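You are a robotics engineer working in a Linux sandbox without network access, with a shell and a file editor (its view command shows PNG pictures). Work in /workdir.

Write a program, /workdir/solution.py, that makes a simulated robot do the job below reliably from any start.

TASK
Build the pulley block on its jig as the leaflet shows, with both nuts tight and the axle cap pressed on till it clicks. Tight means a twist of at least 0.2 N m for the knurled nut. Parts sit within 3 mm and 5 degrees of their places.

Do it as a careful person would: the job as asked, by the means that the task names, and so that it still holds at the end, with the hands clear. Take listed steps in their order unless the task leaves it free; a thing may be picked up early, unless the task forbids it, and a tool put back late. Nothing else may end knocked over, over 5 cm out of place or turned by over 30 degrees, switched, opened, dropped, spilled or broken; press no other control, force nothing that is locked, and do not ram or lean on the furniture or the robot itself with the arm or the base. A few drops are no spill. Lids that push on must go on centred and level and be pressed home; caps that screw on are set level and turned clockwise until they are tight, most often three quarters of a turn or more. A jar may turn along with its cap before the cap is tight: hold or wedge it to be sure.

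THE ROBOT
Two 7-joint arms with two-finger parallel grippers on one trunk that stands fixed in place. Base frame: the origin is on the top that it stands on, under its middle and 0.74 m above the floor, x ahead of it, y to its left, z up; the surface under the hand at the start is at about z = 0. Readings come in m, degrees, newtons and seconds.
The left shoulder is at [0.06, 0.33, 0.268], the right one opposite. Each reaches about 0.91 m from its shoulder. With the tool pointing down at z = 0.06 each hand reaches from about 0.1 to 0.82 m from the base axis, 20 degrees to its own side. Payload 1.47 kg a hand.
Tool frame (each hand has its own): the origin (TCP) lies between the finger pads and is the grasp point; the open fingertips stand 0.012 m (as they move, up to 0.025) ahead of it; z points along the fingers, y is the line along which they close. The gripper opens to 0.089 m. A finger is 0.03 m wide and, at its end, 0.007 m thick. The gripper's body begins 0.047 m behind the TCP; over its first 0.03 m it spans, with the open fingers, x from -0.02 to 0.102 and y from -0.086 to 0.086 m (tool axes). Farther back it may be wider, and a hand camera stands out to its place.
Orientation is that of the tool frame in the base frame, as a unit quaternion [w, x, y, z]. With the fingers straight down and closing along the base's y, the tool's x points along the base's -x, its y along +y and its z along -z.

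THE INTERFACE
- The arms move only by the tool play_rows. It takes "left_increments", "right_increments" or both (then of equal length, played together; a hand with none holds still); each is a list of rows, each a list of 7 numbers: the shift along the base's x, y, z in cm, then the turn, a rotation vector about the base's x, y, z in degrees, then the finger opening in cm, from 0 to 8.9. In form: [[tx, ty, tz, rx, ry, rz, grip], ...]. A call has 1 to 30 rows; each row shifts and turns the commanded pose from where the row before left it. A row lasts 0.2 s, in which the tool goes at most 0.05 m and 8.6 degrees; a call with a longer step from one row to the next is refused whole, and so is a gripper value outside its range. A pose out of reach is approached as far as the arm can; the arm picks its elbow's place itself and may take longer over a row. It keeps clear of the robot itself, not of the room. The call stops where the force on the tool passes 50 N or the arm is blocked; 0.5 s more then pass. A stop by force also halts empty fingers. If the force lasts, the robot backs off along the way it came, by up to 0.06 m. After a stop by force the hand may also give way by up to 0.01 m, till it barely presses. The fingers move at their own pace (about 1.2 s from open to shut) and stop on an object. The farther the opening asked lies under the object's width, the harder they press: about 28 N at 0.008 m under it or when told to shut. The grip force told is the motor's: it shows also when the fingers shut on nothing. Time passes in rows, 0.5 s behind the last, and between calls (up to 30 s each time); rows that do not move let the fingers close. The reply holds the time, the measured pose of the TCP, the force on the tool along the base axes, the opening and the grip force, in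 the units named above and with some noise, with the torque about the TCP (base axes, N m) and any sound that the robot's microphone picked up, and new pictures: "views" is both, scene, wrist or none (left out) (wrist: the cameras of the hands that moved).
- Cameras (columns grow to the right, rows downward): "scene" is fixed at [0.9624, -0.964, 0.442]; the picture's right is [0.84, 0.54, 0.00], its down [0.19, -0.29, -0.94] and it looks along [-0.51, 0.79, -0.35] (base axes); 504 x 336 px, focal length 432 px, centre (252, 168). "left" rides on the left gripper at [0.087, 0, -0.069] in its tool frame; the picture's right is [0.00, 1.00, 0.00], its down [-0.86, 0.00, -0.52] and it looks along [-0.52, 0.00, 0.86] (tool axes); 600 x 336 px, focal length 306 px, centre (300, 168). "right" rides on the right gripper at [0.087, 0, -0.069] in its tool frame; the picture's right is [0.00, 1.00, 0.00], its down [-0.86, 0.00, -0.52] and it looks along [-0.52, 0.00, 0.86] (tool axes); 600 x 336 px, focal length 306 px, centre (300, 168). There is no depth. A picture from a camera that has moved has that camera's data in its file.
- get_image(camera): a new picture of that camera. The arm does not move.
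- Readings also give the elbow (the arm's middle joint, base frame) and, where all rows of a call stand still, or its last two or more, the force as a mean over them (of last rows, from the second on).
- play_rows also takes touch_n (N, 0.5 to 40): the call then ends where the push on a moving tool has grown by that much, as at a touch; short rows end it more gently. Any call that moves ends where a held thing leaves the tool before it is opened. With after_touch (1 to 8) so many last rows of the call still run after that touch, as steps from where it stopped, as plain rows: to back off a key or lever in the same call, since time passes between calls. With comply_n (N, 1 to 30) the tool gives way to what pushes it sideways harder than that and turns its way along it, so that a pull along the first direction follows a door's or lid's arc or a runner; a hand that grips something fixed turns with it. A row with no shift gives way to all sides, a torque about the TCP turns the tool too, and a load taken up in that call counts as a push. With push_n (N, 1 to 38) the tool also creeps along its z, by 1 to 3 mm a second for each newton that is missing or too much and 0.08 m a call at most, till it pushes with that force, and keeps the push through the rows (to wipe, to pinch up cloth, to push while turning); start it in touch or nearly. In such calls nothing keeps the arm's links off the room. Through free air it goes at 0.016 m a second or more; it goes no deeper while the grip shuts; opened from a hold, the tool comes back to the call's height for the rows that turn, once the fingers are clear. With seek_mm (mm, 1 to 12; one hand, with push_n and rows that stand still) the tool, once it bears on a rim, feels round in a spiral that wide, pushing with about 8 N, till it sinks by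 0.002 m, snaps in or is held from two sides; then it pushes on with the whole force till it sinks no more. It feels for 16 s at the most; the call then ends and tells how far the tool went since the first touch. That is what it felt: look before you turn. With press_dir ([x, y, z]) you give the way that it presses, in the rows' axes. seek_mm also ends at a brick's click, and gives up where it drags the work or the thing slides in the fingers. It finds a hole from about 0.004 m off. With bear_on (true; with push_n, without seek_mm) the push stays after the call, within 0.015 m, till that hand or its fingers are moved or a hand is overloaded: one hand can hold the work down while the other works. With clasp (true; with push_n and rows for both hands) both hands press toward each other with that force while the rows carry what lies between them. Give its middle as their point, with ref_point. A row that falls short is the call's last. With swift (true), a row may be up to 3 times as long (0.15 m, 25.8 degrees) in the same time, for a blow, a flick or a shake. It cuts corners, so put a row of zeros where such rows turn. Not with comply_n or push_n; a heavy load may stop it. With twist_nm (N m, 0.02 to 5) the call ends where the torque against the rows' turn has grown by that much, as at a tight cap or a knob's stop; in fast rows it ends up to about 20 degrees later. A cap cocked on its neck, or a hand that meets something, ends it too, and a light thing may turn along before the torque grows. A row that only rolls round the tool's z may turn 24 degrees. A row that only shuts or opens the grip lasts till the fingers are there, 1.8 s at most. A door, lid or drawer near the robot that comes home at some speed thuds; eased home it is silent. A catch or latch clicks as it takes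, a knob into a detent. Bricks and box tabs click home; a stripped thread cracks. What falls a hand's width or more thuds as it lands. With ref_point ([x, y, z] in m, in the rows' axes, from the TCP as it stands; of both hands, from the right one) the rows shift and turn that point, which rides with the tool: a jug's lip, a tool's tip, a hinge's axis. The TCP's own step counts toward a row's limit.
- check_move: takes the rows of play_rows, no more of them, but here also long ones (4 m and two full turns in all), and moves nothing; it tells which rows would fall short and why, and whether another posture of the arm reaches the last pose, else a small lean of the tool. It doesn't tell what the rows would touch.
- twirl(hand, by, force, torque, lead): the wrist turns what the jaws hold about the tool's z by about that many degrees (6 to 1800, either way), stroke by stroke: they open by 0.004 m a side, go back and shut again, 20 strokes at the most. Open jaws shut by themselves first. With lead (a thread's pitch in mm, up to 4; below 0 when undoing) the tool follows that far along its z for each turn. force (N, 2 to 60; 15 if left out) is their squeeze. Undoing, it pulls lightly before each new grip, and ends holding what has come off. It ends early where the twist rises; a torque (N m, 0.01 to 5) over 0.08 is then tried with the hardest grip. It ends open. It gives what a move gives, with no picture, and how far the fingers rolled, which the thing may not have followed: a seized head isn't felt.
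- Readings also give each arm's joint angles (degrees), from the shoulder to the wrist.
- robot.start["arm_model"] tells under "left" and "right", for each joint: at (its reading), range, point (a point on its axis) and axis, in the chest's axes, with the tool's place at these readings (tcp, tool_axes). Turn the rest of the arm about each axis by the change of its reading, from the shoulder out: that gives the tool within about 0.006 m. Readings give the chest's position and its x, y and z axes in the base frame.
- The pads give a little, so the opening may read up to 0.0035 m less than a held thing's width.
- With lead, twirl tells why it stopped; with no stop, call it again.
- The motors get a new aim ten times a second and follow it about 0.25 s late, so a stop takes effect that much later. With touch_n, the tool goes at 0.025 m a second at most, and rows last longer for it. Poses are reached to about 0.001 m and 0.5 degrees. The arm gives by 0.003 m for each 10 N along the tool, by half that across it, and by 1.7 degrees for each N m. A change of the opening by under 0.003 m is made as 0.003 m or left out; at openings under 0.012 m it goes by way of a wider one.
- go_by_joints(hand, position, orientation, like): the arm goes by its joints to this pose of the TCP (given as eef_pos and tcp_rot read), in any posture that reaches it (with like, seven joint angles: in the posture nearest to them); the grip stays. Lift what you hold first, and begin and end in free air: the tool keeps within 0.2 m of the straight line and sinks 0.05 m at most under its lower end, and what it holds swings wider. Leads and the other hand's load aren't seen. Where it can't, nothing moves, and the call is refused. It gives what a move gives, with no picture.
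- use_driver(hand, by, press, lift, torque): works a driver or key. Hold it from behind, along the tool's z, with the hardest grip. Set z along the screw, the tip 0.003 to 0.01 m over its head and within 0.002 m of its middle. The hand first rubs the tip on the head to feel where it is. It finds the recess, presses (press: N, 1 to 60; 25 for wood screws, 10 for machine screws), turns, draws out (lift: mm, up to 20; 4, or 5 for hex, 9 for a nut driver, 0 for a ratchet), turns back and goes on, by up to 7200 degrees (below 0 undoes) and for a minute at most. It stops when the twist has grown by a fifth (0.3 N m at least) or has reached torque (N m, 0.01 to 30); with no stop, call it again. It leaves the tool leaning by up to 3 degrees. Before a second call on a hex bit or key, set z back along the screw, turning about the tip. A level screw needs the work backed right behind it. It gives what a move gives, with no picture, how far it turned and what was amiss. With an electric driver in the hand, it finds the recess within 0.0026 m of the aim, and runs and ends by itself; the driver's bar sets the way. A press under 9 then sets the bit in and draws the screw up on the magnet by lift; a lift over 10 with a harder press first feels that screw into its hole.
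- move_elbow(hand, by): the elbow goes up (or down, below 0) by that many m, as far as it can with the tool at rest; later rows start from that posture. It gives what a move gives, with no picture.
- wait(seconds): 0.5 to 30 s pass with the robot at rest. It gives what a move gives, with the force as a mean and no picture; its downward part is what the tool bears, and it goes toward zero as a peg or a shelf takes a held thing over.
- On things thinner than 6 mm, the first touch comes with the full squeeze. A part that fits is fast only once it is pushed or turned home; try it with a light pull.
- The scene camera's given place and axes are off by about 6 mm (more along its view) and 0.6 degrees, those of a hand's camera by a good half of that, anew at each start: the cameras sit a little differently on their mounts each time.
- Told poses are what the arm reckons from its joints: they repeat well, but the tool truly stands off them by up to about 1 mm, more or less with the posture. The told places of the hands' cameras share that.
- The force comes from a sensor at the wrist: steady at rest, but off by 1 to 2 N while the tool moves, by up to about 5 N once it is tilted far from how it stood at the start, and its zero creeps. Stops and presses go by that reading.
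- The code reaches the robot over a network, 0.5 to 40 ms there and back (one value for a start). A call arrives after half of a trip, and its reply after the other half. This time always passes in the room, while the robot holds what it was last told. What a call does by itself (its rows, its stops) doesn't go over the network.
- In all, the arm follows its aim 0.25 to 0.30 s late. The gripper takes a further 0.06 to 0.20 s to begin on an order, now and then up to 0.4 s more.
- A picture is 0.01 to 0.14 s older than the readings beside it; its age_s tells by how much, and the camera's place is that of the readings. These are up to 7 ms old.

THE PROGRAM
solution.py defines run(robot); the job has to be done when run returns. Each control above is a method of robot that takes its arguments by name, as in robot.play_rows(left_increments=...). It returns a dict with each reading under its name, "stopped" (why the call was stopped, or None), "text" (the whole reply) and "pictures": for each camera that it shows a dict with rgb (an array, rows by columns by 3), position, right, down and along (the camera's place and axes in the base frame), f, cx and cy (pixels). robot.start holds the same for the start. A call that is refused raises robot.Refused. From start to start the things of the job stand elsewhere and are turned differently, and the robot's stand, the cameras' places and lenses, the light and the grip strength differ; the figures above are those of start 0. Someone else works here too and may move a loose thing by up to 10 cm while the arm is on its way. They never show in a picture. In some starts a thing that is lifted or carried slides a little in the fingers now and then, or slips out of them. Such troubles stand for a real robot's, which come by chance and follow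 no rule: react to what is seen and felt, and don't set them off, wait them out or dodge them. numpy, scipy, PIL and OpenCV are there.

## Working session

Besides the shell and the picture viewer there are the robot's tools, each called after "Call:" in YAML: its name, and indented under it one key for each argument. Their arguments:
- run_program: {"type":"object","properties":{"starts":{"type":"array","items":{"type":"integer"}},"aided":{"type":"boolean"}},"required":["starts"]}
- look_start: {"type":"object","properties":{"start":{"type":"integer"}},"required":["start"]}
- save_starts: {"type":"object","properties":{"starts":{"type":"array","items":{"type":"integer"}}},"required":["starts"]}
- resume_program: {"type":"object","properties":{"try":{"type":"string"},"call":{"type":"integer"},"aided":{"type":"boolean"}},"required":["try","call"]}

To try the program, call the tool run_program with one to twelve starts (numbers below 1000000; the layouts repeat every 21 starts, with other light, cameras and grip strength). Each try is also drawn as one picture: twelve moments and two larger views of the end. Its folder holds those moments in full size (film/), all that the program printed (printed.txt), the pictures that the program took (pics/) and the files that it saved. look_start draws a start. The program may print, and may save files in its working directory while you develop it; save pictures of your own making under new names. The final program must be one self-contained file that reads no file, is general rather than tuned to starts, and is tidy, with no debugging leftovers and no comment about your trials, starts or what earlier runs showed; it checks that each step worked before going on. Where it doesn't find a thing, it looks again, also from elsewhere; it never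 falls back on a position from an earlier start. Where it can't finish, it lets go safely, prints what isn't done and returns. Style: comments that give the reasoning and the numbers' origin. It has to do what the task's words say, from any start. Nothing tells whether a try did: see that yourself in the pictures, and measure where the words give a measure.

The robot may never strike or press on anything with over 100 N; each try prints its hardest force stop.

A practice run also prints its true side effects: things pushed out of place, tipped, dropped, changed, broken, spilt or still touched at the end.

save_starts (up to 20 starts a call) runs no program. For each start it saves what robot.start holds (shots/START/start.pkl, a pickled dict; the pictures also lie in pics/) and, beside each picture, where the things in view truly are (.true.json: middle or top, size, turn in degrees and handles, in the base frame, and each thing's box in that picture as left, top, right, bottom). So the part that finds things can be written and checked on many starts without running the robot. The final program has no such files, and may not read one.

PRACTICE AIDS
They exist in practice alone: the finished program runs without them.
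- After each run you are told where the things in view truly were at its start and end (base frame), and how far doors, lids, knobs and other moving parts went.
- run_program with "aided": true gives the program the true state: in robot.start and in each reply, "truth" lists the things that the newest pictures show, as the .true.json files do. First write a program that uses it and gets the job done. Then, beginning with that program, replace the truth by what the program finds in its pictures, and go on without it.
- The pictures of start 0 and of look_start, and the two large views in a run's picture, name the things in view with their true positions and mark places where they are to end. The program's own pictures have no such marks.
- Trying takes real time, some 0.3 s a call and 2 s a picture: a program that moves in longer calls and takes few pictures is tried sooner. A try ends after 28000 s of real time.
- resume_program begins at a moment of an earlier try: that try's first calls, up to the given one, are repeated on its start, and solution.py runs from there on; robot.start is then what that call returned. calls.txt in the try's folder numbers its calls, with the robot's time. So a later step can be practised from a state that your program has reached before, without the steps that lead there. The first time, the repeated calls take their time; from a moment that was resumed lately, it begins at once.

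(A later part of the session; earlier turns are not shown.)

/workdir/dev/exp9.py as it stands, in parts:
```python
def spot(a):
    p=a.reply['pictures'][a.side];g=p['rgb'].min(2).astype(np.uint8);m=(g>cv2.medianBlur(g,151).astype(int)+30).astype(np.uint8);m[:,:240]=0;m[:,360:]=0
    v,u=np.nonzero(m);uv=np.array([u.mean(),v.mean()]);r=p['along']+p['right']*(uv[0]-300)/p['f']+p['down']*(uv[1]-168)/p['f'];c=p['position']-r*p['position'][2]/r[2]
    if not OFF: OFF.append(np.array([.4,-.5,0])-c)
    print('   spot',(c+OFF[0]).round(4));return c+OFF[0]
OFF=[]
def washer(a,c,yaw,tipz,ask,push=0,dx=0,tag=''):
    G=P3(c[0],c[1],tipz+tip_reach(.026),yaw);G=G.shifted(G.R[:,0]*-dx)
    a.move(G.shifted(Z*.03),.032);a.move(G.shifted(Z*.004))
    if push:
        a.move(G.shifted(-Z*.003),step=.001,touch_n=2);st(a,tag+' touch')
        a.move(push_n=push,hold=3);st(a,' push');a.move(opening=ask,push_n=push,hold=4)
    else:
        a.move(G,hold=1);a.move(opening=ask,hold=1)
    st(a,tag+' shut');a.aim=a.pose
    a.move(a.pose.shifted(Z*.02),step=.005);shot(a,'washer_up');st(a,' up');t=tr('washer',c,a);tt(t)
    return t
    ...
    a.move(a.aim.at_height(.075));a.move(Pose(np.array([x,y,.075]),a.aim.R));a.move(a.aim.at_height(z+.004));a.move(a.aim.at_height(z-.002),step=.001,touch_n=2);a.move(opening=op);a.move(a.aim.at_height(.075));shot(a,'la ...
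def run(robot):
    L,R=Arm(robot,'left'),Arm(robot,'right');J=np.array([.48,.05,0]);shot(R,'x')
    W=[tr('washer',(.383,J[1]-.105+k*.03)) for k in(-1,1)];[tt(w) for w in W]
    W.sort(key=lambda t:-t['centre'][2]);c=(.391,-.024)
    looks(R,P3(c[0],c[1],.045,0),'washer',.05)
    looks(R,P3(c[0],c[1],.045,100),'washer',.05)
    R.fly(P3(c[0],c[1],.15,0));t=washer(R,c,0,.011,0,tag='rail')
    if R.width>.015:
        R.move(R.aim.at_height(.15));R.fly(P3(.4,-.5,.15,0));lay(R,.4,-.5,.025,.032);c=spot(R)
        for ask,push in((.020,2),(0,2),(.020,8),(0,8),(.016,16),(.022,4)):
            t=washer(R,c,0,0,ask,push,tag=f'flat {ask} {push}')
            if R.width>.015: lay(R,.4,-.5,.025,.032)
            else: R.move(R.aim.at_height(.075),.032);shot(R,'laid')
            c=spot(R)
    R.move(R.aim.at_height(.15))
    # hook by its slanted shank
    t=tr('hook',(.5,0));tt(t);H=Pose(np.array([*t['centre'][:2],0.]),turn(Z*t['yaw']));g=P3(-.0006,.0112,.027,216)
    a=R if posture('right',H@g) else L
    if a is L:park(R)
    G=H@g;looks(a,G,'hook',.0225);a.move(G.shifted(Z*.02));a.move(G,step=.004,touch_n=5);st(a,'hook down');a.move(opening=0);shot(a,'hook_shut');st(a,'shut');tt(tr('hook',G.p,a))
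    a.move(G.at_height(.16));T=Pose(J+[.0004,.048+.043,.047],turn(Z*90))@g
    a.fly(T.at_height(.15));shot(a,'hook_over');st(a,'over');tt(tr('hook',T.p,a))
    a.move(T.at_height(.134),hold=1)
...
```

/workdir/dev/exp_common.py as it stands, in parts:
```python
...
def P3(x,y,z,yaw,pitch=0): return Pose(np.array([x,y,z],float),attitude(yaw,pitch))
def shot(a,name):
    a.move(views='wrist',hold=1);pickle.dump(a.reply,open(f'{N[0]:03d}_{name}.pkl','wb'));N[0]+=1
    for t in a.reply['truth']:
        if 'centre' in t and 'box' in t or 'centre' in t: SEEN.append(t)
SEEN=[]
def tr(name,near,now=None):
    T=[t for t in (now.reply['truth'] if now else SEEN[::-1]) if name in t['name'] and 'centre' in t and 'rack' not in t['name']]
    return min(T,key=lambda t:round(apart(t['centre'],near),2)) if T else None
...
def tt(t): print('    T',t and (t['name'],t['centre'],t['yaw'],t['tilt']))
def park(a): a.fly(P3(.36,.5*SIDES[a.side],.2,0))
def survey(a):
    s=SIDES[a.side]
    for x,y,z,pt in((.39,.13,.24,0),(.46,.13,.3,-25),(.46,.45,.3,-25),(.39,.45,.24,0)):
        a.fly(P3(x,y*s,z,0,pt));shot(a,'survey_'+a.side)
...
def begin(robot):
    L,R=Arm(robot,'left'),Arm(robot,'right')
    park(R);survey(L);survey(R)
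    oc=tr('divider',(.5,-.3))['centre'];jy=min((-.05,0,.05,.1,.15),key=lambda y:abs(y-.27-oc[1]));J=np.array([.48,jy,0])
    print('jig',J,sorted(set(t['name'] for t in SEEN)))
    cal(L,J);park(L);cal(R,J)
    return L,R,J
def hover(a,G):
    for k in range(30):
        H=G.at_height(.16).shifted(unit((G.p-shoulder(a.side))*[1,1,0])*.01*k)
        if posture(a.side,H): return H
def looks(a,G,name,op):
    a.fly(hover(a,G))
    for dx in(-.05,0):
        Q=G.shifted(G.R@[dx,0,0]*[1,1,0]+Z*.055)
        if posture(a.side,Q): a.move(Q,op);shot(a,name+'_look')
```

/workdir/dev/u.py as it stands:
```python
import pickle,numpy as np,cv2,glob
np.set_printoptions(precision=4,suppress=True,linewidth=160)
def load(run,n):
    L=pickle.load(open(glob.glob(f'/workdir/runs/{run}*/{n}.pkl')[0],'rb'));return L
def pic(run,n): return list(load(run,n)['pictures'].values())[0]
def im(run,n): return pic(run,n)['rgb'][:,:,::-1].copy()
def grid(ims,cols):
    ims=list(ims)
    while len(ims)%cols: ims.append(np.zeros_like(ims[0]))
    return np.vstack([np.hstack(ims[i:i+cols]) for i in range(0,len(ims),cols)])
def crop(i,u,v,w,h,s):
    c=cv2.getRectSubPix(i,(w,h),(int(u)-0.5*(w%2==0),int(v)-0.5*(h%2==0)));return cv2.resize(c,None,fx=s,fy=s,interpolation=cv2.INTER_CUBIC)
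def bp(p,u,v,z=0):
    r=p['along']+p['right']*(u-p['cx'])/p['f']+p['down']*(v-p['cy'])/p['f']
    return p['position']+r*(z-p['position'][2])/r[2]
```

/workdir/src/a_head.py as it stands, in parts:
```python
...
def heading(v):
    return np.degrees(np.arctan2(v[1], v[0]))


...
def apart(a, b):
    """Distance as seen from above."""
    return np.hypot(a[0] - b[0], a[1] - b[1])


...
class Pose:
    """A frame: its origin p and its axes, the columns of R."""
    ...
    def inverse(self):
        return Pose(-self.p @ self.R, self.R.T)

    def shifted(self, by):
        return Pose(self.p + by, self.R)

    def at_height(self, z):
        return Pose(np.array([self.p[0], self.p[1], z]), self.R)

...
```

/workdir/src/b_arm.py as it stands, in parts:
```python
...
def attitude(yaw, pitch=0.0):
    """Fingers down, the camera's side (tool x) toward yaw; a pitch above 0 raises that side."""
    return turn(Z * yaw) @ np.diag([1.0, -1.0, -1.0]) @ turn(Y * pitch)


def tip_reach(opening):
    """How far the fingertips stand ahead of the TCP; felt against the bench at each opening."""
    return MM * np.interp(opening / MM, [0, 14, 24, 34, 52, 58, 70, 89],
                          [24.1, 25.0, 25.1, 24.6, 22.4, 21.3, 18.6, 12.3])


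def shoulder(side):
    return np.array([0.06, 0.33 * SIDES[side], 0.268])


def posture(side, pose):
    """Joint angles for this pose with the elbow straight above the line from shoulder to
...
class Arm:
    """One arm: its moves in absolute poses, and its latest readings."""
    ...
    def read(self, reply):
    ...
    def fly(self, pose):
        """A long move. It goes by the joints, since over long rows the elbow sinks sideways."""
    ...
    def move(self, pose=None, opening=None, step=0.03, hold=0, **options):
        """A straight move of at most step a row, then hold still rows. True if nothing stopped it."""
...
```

View /workdir/view/a.png

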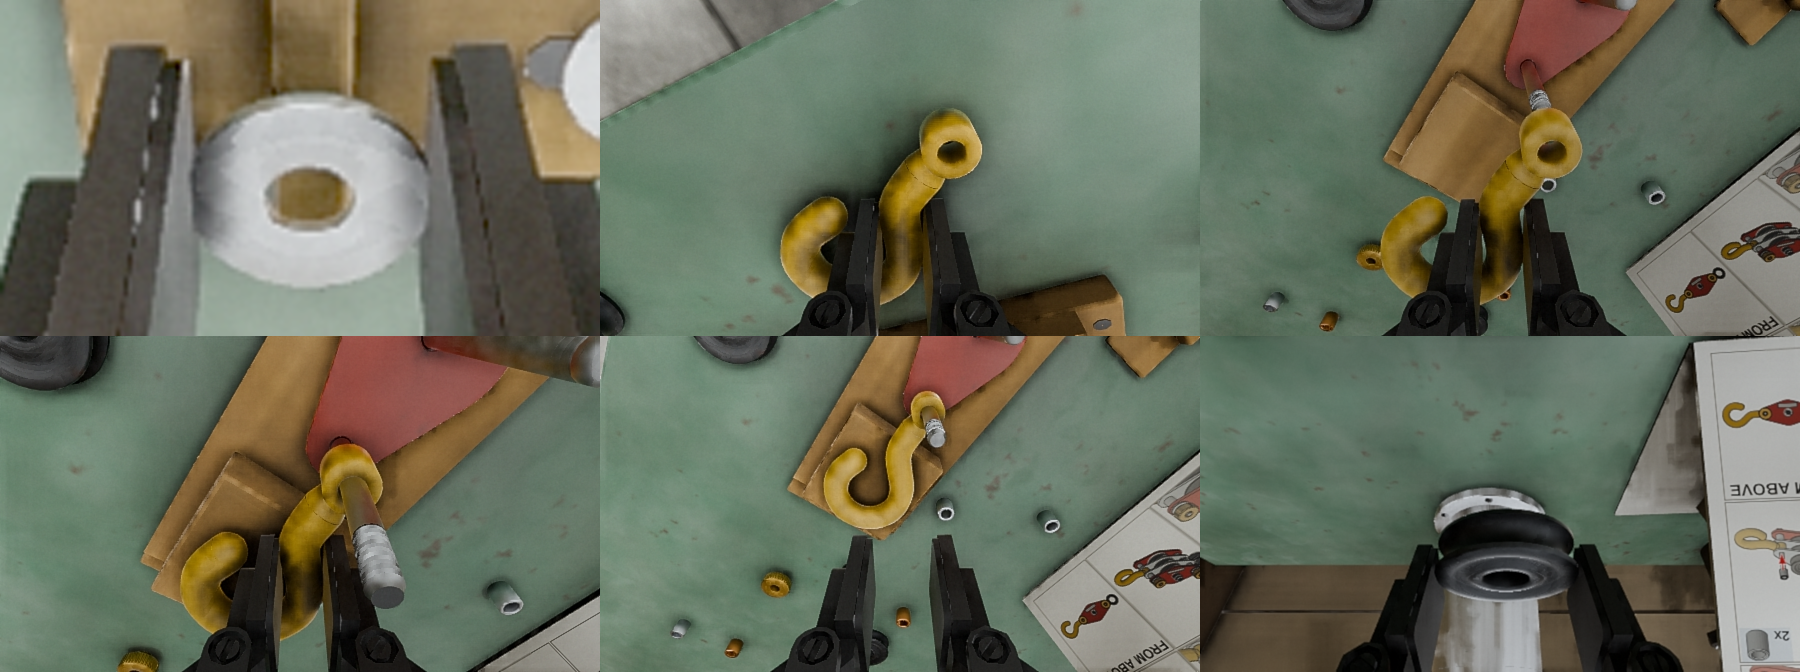

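```bash
cd /workdir && sed -n 56,68p runs/010_start5/calls.txt; python - <<'E'
s=open('dev/exp9.py').read()
s=s[:s.index('def washer')]+'''
def run(robot):
    a=Arm(robot,'right');a.opening=.032;home=P3(.4,-.5,.075,0);a.move(home);shot(a,'x');c=spot(a)
    for pitch,dx,push,ask in((0,0,36,.022),(0,0,36,.016),(4,.012,30,.021),(15,.0145,12,.021),(30,.015,8,.021),(45,.015,8,.021),(45,.015,25,.021),(58,.015,8,.021)):
        R=attitude(0,-pitch if pitch<20 else pitch) if pitch<20 else attitude(150,pitch);sg=1 if pitch<20 else -1
        G=Pose(c-R@[sg*dx,0,.025]+Z*(.015-dx)*np.sin(np.radians(pitch)),R).shifted(R[:,2]*[1,1,0]*.0015)
        if pitch>=20:a.fly(G.shifted(Z*.08))
        a.move(G.shifted(Z*.03),.032);a.move(G.shifted(Z*.005));a.move(G.shifted(-Z*.004),step=.001,touch_n=2);z=a.pose.p[2]-G.p[2]
        a.move(push_n=push,hold=4,press_dir=[0,0,-1]);z1=a.pose.p[2]-G.p[2];a.move(opening=ask,push_n=push,hold=3,press_dir=[0,0,-1]);w=a.width;f=a.force[2];gf=a.reply['right_grip_force'];e=(a.pose.p-G.p)*1000;a.aim=a.pose
        a.move(a.pose.shifted(Z*.025),step=.002)
        print(pitch,push,ask,'touch',round(z*1e3,1),round(z1*1e3,1),'shut',w,f,gf,e.round(1),'up',a.width,a.reply['right_grip_force'],round((a.pose.p[2]-G.p[2])*1e3,1),bool(a.stopped))
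        if not a.stopped and a.width>.0228:
            shot(a,'held');a.move(opening=0,hold=2);print('   full',a.width);a.move(G.shifted(Z*.004));a.move(G.shifted(-Z*.012),step=.001,touch_n=2)
        a.move(opening=.032);a.move(a.aim.shifted(Z*.06));a.fly(home);shot(a,'laid');c=spot(a)
'''
open('dev/exp11.py','w').write(s)
E
cat src/a_head.py src/b_arm.py dev/exp_common.py dev/exp11.py > solution.py; python -c "
import pickle;print(pickle.load(open('runs/010_start5/006_laid.pkl','rb'))['time_s'])"
```

```text
56 87.8 s play_rows
57 89.2 s play_rows
58 92.2 s go_by_joints
59 94.2 s play_rows
60 95.0 s play_rows
61 95.9 s play_rows
62 97.7 s play_rows
63 98.9 s play_rows
64 99.9 s play_rows
65 100.9 s play_rows
66 101.7 s play_rows
67 102.5 s play_rows
68 104.4 s play_rows
100.9
```

Call:
resume_program:
  try: "010_start5"
  call: 64
  aided: true

```text
start 5: the program crashed; ended at 156 s after 42 calls; force stops 1, the hardest at 50 N; side effects: none; picture: runs/011_start5/film.png
truly, at the start (base frame, m): bronze bush middle [0.486, 0.457, 0.008], turned 0.0 degrees; iron sheave middle [0.603, 0.131, 0.007], turned -100.0 degrees; steel spacer middle [0.407, 0.163, 0.008], turned -27.0 degrees; steel spacer middle [0.547, 0.457, 0.008], turned 27.0 degrees; divider plate middle [0.534, -0.22, 0.02], turned 88.0 degrees; bronze bush middle [0.334, 0.503, 0.008], turned -75.0 degrees; iron sheave middle [0.358, 0.366, 0.007], turned -9.0 degrees; load hook middle [0.598, -0.039, 0.008], turned 121.0 degrees; rope eye middle [0.268, -0.343, 0.008], turned -119.0 degrees; divider plate middle [0.454, -0.234, 0.02], turned 94.0 degrees; bronze bush middle [0.355, 0.296, 0.008], turned 126.0 degrees; iron sheave middle [0.225, 0.318, 0.007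], turned -41.0 degrees; steel spacer middle [0.326, 0.12, 0.008], turned -9.0 degrees; steel spacer middle [0.365, 0.435, 0.008], turned 74.0 degrees; outer cheek middle [0.356, -0.22, 0.02], turned 90.0 degrees; flat washer middle [0.382, -0.068, 0.006], turned 92.0 degrees
truly, at the end (base frame, m): bronze bush middle [0.486, 0.457, 0.008], turned 0.0 degrees; iron sheave middle [0.603, 0.131, 0.007], turned -100.0 degrees; steel spacer middle [0.407, 0.163, 0.008], turned -27.0 degrees; steel spacer middle [0.547, 0.457, 0.008], turned 27.0 degrees; divider plate middle [0.534, -0.22, 0.02], turned 88.0 degrees; bronze bush middle [0.334, 0.503, 0.008], turned -75.0 degrees; iron sheave middle [0.358, 0.366, 0.007], turned -9.0 degrees; load hook middle [0.598, -0.039, 0.008], turned 121.0 degrees; rope eye middle [0.268, -0.343, 0.008], turned -119.0 degrees; divider plate middle [0.454, -0.234, 0.02], turned 94.0 degrees; bronze bush middle [0.355, 0.296, 0.008], turned 126.0 degrees; iron sheave middle [0.225, 0.318, 0.007], turned -41.0 degrees; steel spacer middle [0.326, 0.12, 0.008], turned -9.0 degrees; steel spacer middle [0.365, 0.435, 0.008], turned 74.0 degrees; outer cheek middle [0.356, -0.22, 0.02], turned 90.0 degrees; flat washer middle [0.382, -0.068, 0.006], turned 92.0 degrees
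   spot [ 0.4 -0.5  0. ]
0 36 0.022 touch 0.1 -0.5 shut 0.024 36.8 7.5 [ 2.1 -0.7  0.2] up 0.0207 0.1 5.1 True
   spot [ 0.3995 -0.4999  0.    ]
0 36 0.016 touch 0.0 -0.5 shut 0.0236 35.0 25.5 [ 2.9 -1.   0. ] up 0.0156 0.1 2.3 True
   spot [ 0.401  -0.4963  0.    ]
4 30 0.021 touch 0.0 -0.8 shut 0.018 3.9 0.1 [ 2.4 -1.6  1.6] up 0.0213 0.0 23.9 False
   spot [ 0.4007 -0.4972  0.    ]
15 12 0.021 touch -0.1 -0.4 shut 0.0231 11.7 4.7 [ 2.  -1.7 -0.1] up 0.0207 0.2 4.5 True
   spot [ 0.3991 -0.4975  0.    ]
Traceback (most recent call last):
  File "solution.py", line 230, in run
    if pitch>=20:a.fly(G.shifted(Z*.08))
                 ~~~~~^^^^^^^^^^^^^^^^^^
  File "solution.py", line 158, in fly
    raise Trouble("a pose is out of reach")
<run_path>.Trouble: a pose is out of reach
```

```bash
cd /workdir && sed -i 's/((0,0,36,.022),(0,0,36,.016),(4,.012,30,.021),(15,.0145,12,.021),/(/; s/attitude(150,pitch)/attitude(110,pitch)/; s/(58,.015,8,.021))/(45,.0135,4,.022),(58,.015,8,.021),(58,.014,4,.022))/' dev/exp11.py && cat src/a_head.py src/b_arm.py dev/exp_common.py dev/exp11.py > solution.py
```

```text
(no output)
```

Call:
resume_program:
  try: "010_start5"
  call: 64
  aided: true

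```text
start 5: the program ran to its end; ended at 224 s after 68 calls; force stops 0; side effects: none; picture: runs/012_start5/film.png
truly, at the start (base frame, m): bronze bush middle [0.486, 0.457, 0.008], turned 0.0 degrees; iron sheave middle [0.603, 0.131, 0.007], turned -100.0 degrees; steel spacer middle [0.407, 0.163, 0.008], turned -27.0 degrees; steel spacer middle [0.547, 0.457, 0.008], turned 27.0 degrees; divider plate middle [0.534, -0.22, 0.02], turned 88.0 degrees; bronze bush middle [0.334, 0.503, 0.008], turned -75.0 degrees; iron sheave middle [0.358, 0.366, 0.007], turned -9.0 degrees; load hook middle [0.598, -0.039, 0.008], turned 121.0 degrees; rope eye middle [0.268, -0.343, 0.008], turned -119.0 degrees; divider plate middle [0.454, -0.234, 0.02], turned 94.0 degrees; bronze bush middle [0.355, 0.296, 0.008], turned 126.0 degrees; iron sheave middle [0.225, 0.318, 0.007], turned -41.0 degrees; steel spacer middle [0.326, 0.12, 0.008], turned -9.0 degrees; steel spacer middle [0.365, 0.435, 0.008], turned 74.0 degrees; outer cheek middle [0.356, -0.22, 0.02], turned 90.0 degrees; flat washer middle [0.382, -0.068, 0.006], turned 92.0 degrees
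truly, at the end (base frame, m): bronze bush middle [0.486, 0.457, 0.008], turned 0.0 degrees; iron sheave middle [0.603, 0.131, 0.007], turned -100.0 degrees; steel spacer middle [0.407, 0.163, 0.008], turned -27.0 degrees; steel spacer middle [0.547, 0.457, 0.008], turned 27.0 degrees; divider plate middle [0.534, -0.22, 0.02], turned 88.0 degrees; bronze bush middle [0.334, 0.503, 0.008], turned -75.0 degrees; iron sheave middle [0.358, 0.366, 0.007], turned -9.0 degrees; load hook middle [0.598, -0.039, 0.008], turned 121.0 degrees; rope eye middle [0.268, -0.343, 0.008], turned -119.0 degrees; divider plate middle [0.454, -0.234, 0.02], turned 94.0 degrees; bronze bush middle [0.355, 0.296, 0.008], turned 126.0 degrees; iron sheave middle [0.225, 0.318, 0.007], turned -41.0 degrees; steel spacer middle [0.326, 0.12, 0.008], turned -9.0 degrees; steel spacer middle [0.365, 0.435, 0.008], turned 74.0 degrees; outer cheek middle [0.356, -0.22, 0.02], turned 90.0 degrees; flat washer middle [0.382, -0.068, 0.006], turned 92.0 degrees
   spot [ 0.4 -0.5  0. ]
30 8 0.021 touch -0.2 -0.3 shut 0.0219 7.6 4.3 [ 1.7 -0.7  0.1] up 0.0219 4.6 21.3 False
   spot [ 0.3992 -0.499   0.    ]
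45 8 0.021 touch -0.1 -0.2 shut 0.0219 8.1 2.7 [ 1.3 -1.4  0.1] up 0.0219 2.7 21.9 False
   spot [ 0.3987 -0.4972  0.    ]
45 25 0.021 touch -0.1 -0.6 shut 0.0219 27.0 3.0 [ 2.1 -1.5  0. ] up 0.0219 3.3 15.2 False
   spot [ 0.3983 -0.496   0.    ]
45 4 0.022 touch -0.1 -0.2 shut 0.0219 3.1 0.6 [ 0.4 -1.1  0.1] up 0.0219 0.9 23.4 False
   spot [ 0.3979 -0.4955  0.    ]
58 8 0.021 touch 0.0 -0.1 shut 0.0219 6.0 4.9 [ 0.8 -1.   0. ] up 0.0219 5.4 21.9 False
   spot [ 0.3978 -0.495   0.    ]
58 4 0.022 touch -0.3 -0.4 shut 0.0219 4.1 0.9 [ 0.6 -1.1 -0.1] up 0.0219 0.3 22.8 False
   spot [ 0.3975 -0.4942  0.    ]
```

```bash
cd /workdir && python - <<'E'
import re
s=open('dev/exp11.py').read()
s=re.sub(r"in\(\(30.*:\n","in((30,.015,6,.018),(30,.012,6,.018),(21,.015,6,.018),(19.9,.015,6,.018),(10,.015,6,.018),(45,.015,3,0),(30,.018,6,.018)):\n",s)
s=s.replace("a.width>.0228","a.width>.0205").replace("print('   full',a.width)","print('   full',a.width);shot(a,'held');a.move(hold=10);print('   later',a.width)")
open('dev/exp11.py','w').write(s)
E
cat src/a_head.py src/b_arm.py dev/exp_common.py dev/exp11.py > solution.py
```

```text
(no output)
```

Call:
resume_program:
  try: "010_start5"
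  call: 64
  aided: true

```text
start 5: the program ran to its end; ended at 240 s after 89 calls; force stops 0; side effects: none; picture: runs/013_start5/film.png
truly, at the start (base frame, m): bronze bush middle [0.486, 0.457, 0.008], turned 0.0 degrees; iron sheave middle [0.603, 0.131, 0.007], turned -100.0 degrees; steel spacer middle [0.407, 0.163, 0.008], turned -27.0 degrees; steel spacer middle [0.547, 0.457, 0.008], turned 27.0 degrees; divider plate middle [0.534, -0.22, 0.02], turned 88.0 degrees; bronze bush middle [0.334, 0.503, 0.008], turned -75.0 degrees; iron sheave middle [0.358, 0.366, 0.007], turned -9.0 degrees; load hook middle [0.598, -0.039, 0.008], turned 121.0 degrees; rope eye middle [0.268, -0.343, 0.008], turned -119.0 degrees; divider plate middle [0.454, -0.234, 0.02], turned 94.0 degrees; bronze bush middle [0.355, 0.296, 0.008], turned 126.0 degrees; iron sheave middle [0.225, 0.318, 0.007], turned -41.0 degrees; steel spacer middle [0.326, 0.12, 0.008], turned -9.0 degrees; steel spacer middle [0.365, 0.435, 0.008], turned 74.0 degrees; outer cheek middle [0.356, -0.22, 0.02], turned 90.0 degrees; flat washer middle [0.382, -0.068, 0.006], turned 92.0 degrees
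truly, at the end (base frame, m): bronze bush middle [0.486, 0.457, 0.008], turned 0.0 degrees; iron sheave middle [0.603, 0.131, 0.007], turned -100.0 degrees; steel spacer middle [0.407, 0.163, 0.008], turned -27.0 degrees; steel spacer middle [0.547, 0.457, 0.008], turned 27.0 degrees; divider plate middle [0.534, -0.22, 0.02], turned 88.0 degrees; bronze bush middle [0.334, 0.503, 0.008], turned -75.0 degrees; iron sheave middle [0.358, 0.366, 0.007], turned -9.0 degrees; load hook middle [0.598, -0.039, 0.008], turned 121.0 degrees; rope eye middle [0.268, -0.343, 0.008], turned -119.0 degrees; divider plate middle [0.454, -0.234, 0.02], turned 94.0 degrees; bronze bush middle [0.355, 0.296, 0.008], turned 126.0 degrees; iron sheave middle [0.225, 0.318, 0.007], turned -41.0 degrees; steel spacer middle [0.326, 0.12, 0.008], turned -9.0 degrees; steel spacer middle [0.365, 0.435, 0.008], turned 74.0 degrees; outer cheek middle [0.356, -0.22, 0.02], turned 90.0 degrees; flat washer middle [0.382, -0.068, 0.006], turned 92.0 degrees
   spot [ 0.4 -0.5  0. ]
30 6 0.018 touch -0.2 -0.3 shut 0.0219 5.0 12.0 [ 0.8 -0.7  0.1] up 0.0219 12.5 22.3 False
   full 0.0219
   later 0.0219
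   spot [ 0.3987 -0.4983  0.    ]
30 6 0.018 touch -0.2 -0.3 shut 0.0219 5.2 12.5 [ 1.4 -1.1 -0.1] up 0.0219 12.3 22.7 False
   full 0.0
   later 0.0
   spot [ 0.3942 -0.4981  0.    ]
21 6 0.018 touch 0.1 -0.0 shut 0.018 4.9 1.2 [ 1.6 -0.9  1.7] up 0.0177 0.0 5.8 True
   spot [ 0.3944 -0.4977  0.    ]
19.9 6 0.018 touch -0.3 -0.4 shut 0.0219 4.8 13.8 [ 1.8 -0.2  0.2] up 0.0156 0.1 2.1 True
   spot [ 0.3929 -0.4978  0.    ]
10 6 0.018 touch -0.4 -0.5 shut 0.0207 6.8 10.6 [ 2.  -0.4  1.2] up 0.016 0.1 2.1 True
   spot [ 0.3927 -0.5001  0.    ]
45 3 0 touch 0.1 0.0 shut 0.0 3.3 20.7 [ 0.3 -0.5  1.3] up 0.0 21.7 7.2 True
   spot [ 0.3916 -0.4962  0.    ]
30 6 0.018 touch -0.2 -0.3 shut 0.0196 6.6 4.9 [ 0.9 -0.1  0.9] up 0.0172 0.1 7.0 True
   spot [ 0.3924 -0.4962  0.    ]
```

```bash
cd /workdir
sed -i 's/(.46,.13,.3,-25),(.46,.45,.3,-25)/(.52,.13,.24,25),(.52,.45,.24,25)/' dev/exp_common.py && cat > dev/exp14.py <<'E'
def corner(c,yaw,pitch,dx,w,z0=0.001):
    R=attitude(yaw,pitch);r=tip_reach(w);low=min((R@[s*.015,0,r])[2] for s in(-1,1));z=z0-low
    dz=(c[2]-z-R[2,0]*dx)/R[2,2]
    return Pose(np.array(c)-R@[dx,0,dz],R)
def grab(a,G,w,name):
    a.move(G.shifted(Z*.025),w+.014);a.move(G,step=.004,touch_n=5);a.move(opening=0);shot(a,name+'_shut');print(name,a.width,end=' ');a.move(G.at_height(.16))
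def tip(a,G,c,spot,w,name,pitch=65):
    hold=G.inverse()(c);yaw=heading(np.array(spot)-shoulder(a.side))+145;R=attitude(yaw,pitch);T=Pose(np.array(spot)-R@hold,R)
    a.fly(T.shifted(Z*.12));a.move(T.shifted(Z*.022));a.move(T.shifted(Z*.005),step=.001,touch_n=2);print('centre at',a.pose(hold)[2].round(4),a.width);shot(a,name+'_tipped');a.move(opening=w+.014,hold=1);a.move(a.aim.shifted(Z*.1-R[:,2]*.02));return yaw
def run(robot):
    L,R,J=begin(robot);park(R)
    for k,(name,c,w,h) in enumerate((('bush',(.501,.453),.016,.016),('spacer',(.578,.339),.014,.016),('cap',(.626,.165),.018,.015),('nut',(.479,.317),.027,.014))):
        c=[*c,h/2];spot=[.3+.06*k,.54,0];pt=-22 if name=='nut' else 0;dx=-.004 if name=='nut' else -.011
        for n in range(2):
            G=corner(c,0 if n==0 else yaw,pt,dx,w);looks(L,G,f'{name}{n}',w+.03);grab(L,G,w,name);yaw=tip(L,G,c,spot,w,name);c=[*spot[:2],w/2];c=c-G.R[:,0]*0+attitude(yaw)[:,0]*-.003
        looks(L,corner(c,0,0,0,w),f'{name}2',.05);tt(tr(name,c,L))
E
cat > dev/exp15.py <<'E'
def run(robot):
    L,R,J=begin(robot);rng=np.random.default_rng(int(robot.start['left_eef_pos'][0]*1e4))
    for k in(-1,1): looks(R,P3(.383,J[1]-.105+.03*k,.04,0 if k>0 else -90),'washer',.05)
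    for n in('outer','divider','eye','hook'):
        t=tr(n,(.6,-.3))
        for yaw in(t['yaw'],t['yaw']+180,0):
            G=P3(*t['centre'][:2],t['centre'][2]+.02,yaw)
            if hover(R,G): looks(R,G,n,.06);break
        R.move(hover(R,R.aim))
    park(R);done=[]
    for n in('bush','spacer','spacer','bush','spacer'):
        T=[t for t in SEEN[:300] if n in t['name'] and t['centre'][1]>J[1]+.2 and posture('left',P3(*t['centre'][:2],.16,0)) and all(apart(t['centre'],d)>.01 for d in done)]
        if not T: continue
        c=T[0]['centre'];done.append(c);G=P3(c[0],c[1],.03,0);looks(L,G,n,.03);L.move(G);L.move(opening=0);shot(L,n+'_shut');L.move(G.at_height(.15));shot(L,n+'_up')
        L.move(L.aim.shifted(-Y*.03*(len(done)%2)),.03,step=.03);L.move(hold=5,opening=.089);shot(L,n+'_dropped');t=tr(n,np.array(c)-Y*.02,L);print(n,c[:2],t['centre'],t['tilt'])
        G=P3(*t['centre'][:2],.03,0)
        if hover(L,G):looks(L,G,n+'_fell',.05);L.move(hover(L,G))
E
cat src/a_head.py src/b_arm.py dev/exp_common.py dev/exp14.py > solution.py
```

```text
(no output)
```

Call:
run_program:
  starts: [84]
  aided: true

```text
start 84: the program crashed; ended at 260 s after 160 calls; force stops 0; side effects: none; picture: runs/014_start84/film.png
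truly, at the start (base frame, m): bronze bush middle [0.501, 0.453, 0.008], turned 101.0 degrees; iron sheave middle [0.603, 0.053, 0.007], turned -113.0 degrees; steel spacer middle [0.354, 0.012, 0.008], turned -101.0 degrees; steel spacer middle [0.578, 0.339, 0.008], turned -153.0 degrees; divider plate middle [0.526, -0.336, 0.02], turned 85.0 degrees; bronze bush middle [0.308, 0.271, 0.008], turned 117.0 degrees; iron sheave middle [0.615, 0.245, 0.007], turned 108.0 degrees; load hook middle [0.553, -0.521, 0.008], turned -58.0 degrees; rope eye middle [0.357, -0.572, 0.008], turned 78.0 degrees; divider plate middle [0.445, -0.305, 0.02], turned 88.0 degrees; iron sheave middle [0.354, 0.186, 0.007], turned -162.0 degrees; steel spacer middle [0.387, 0.399, 0.008], turned -156.0 degrees; steel spacer middle [0.434, 0.166, 0.008], turned -85.0 degrees; outer cheek middle [0.366, -0.336, 0.02], turned 88.0 degrees; flat washer middle [0.383, -0.185, 0.016], turned 90.0 degrees; flat washer middle [0.382, -0.125, 0.016], turned 89.0 degrees
truly, at the end (base frame, m): bronze bush middle [0.306, 0.541, 0.008], turned -106.0 degrees; iron sheave middle [0.603, 0.053, 0.007], turned -113.0 degrees; steel spacer middle [0.601, 0.435, 0.008], turned -156.0 degrees; divider plate middle [0.526, -0.336, 0.02], turned 85.0 degrees; iron sheave middle [0.615, 0.245, 0.007], turned 108.0 degrees; load hook middle [0.553, -0.521, 0.008], turned -58.0 degrees; rope eye middle [0.357, -0.572, 0.008], turned 78.0 degrees; divider plate middle [0.445, -0.305, 0.02], turned 88.0 degrees; iron sheave middle [0.354, 0.186, 0.007], turned -162.0 degrees; steel spacer middle [0.387, 0.399, 0.008], turned -156.0 degrees; steel spacer middle [0.434, 0.166, 0.008], turned -85.0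 degrees; outer cheek middle [0.366, -0.336, 0.02], turned 88.0 degrees; knurled nut middle [0.48, 0.245, 0.007], turned 111.0 degrees; knurled nut middle [0.503, 0.359, 0.007], turned 101.0 degrees; axle cap middle [0.428, 0.54, 0.008], turned 18.0 degrees; studded block cheek middle [0.48, -0.05, 0.061], turned 90.0 degrees
jig [ 0.48 -0.05  0.  ] ['bronze bush', 'divider plate', 'flat washer', 'iron sheave', 'knurled nut', 'load hook', 'outer cheek', 'rope eye', 'steel spacer']
bush 0.0156 centre at 0.0096 0.0152
bush 0.0149 centre at 0.0114 0.0149
    T ('bronze bush', [0.306, 0.541, 0.008], -106.0, 180)
spacer 0.0 centre at 0.0062 0.0
spacer 0.0 centre at 0.006 0.0
    T ('steel spacer', [0.387, 0.399, 0.008], -156.0, 0)
cap 0.018 centre at 0.0119 0.018
cap 0.0164 centre at 0.0111 0.0164
    T None
nut 0.026 Traceback (most recent call last):
  File "<frozen runpy>", line 203, in _run_module_as_main
  File "<frozen runpy>", line 88, in _run_code
  File "solution.py", line 231, in run
    G=corner(c,0 if n==0 else yaw,pt,dx,w);looks(L,G,f'{name}{n}',w+.03);grab(L,G,w,name);yaw=tip(L,G,c,spot,w,name);c=[*spot[:2],w/2];c=c-G.R[:,0]*0+attitude(yaw)[:,0]*-.003
                                                                                              ~~~^^^^^^^^^^^^^^^^^^^
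  File "solution.py", line 225, in tip
    a.fly(T.shifted(Z*.12));a.move(T.shifted(Z*.022));a.move(T.shifted(Z*.005),step=.001,touch_n=2);print('centre at',a.pose(hold)[2].round(4),a.width);shot(a,name+'_tipped');a.move(opening=w+.014,hold=1);a.move(a.aim.shifted(Z*.1-R[:,2]*.02));return yaw
    ~~~~~^^^^^^^^^^^^^^^^^^
  File "solution.py", line 158, in fly
    raise Trouble("a pose is out of reach")
<run_path>.Trouble: a pose is out of reach
```

```bash
cd /workdir && cat >> dev/u.py <<'E'
def files(run,k=''): return [f for f in sorted(glob.glob(f'/workdir/runs/{run}*/*.pkl')) if k in f.split('/')[-1]]
def rgbof(f): return list(pickle.load(open(f,'rb'))['pictures'].values())[0]['rgb'][:,:,::-1].copy()
E
cd dev; python - <<'E'
from u import *
o=[]
for k in('bush0_look','bush1_look','bush2_look','cap0_look','cap1_look','cap2_look'):
    f=files('014',k);o+=[crop(rgbof(f[0]),300,75,100,100,2),crop(rgbof(f[-1]),300,170,100,100,2)]
for k in('bush_shut','bush_tipped','cap_shut','cap_tipped','nut_shut'): o+=[crop(rgbof(f),300,215,100,100,2) for f in files('014',k)]
cv2.imwrite('../view/a.png',np.vstack([grid(o,6),grid([rgbof(f) for f in files('014','survey')[1:3]],2)]))
E
cd ..; cat src/a_head.py src/b_arm.py dev/exp_common.py dev/exp15.py > solution.py
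```

```text
(no output)
```

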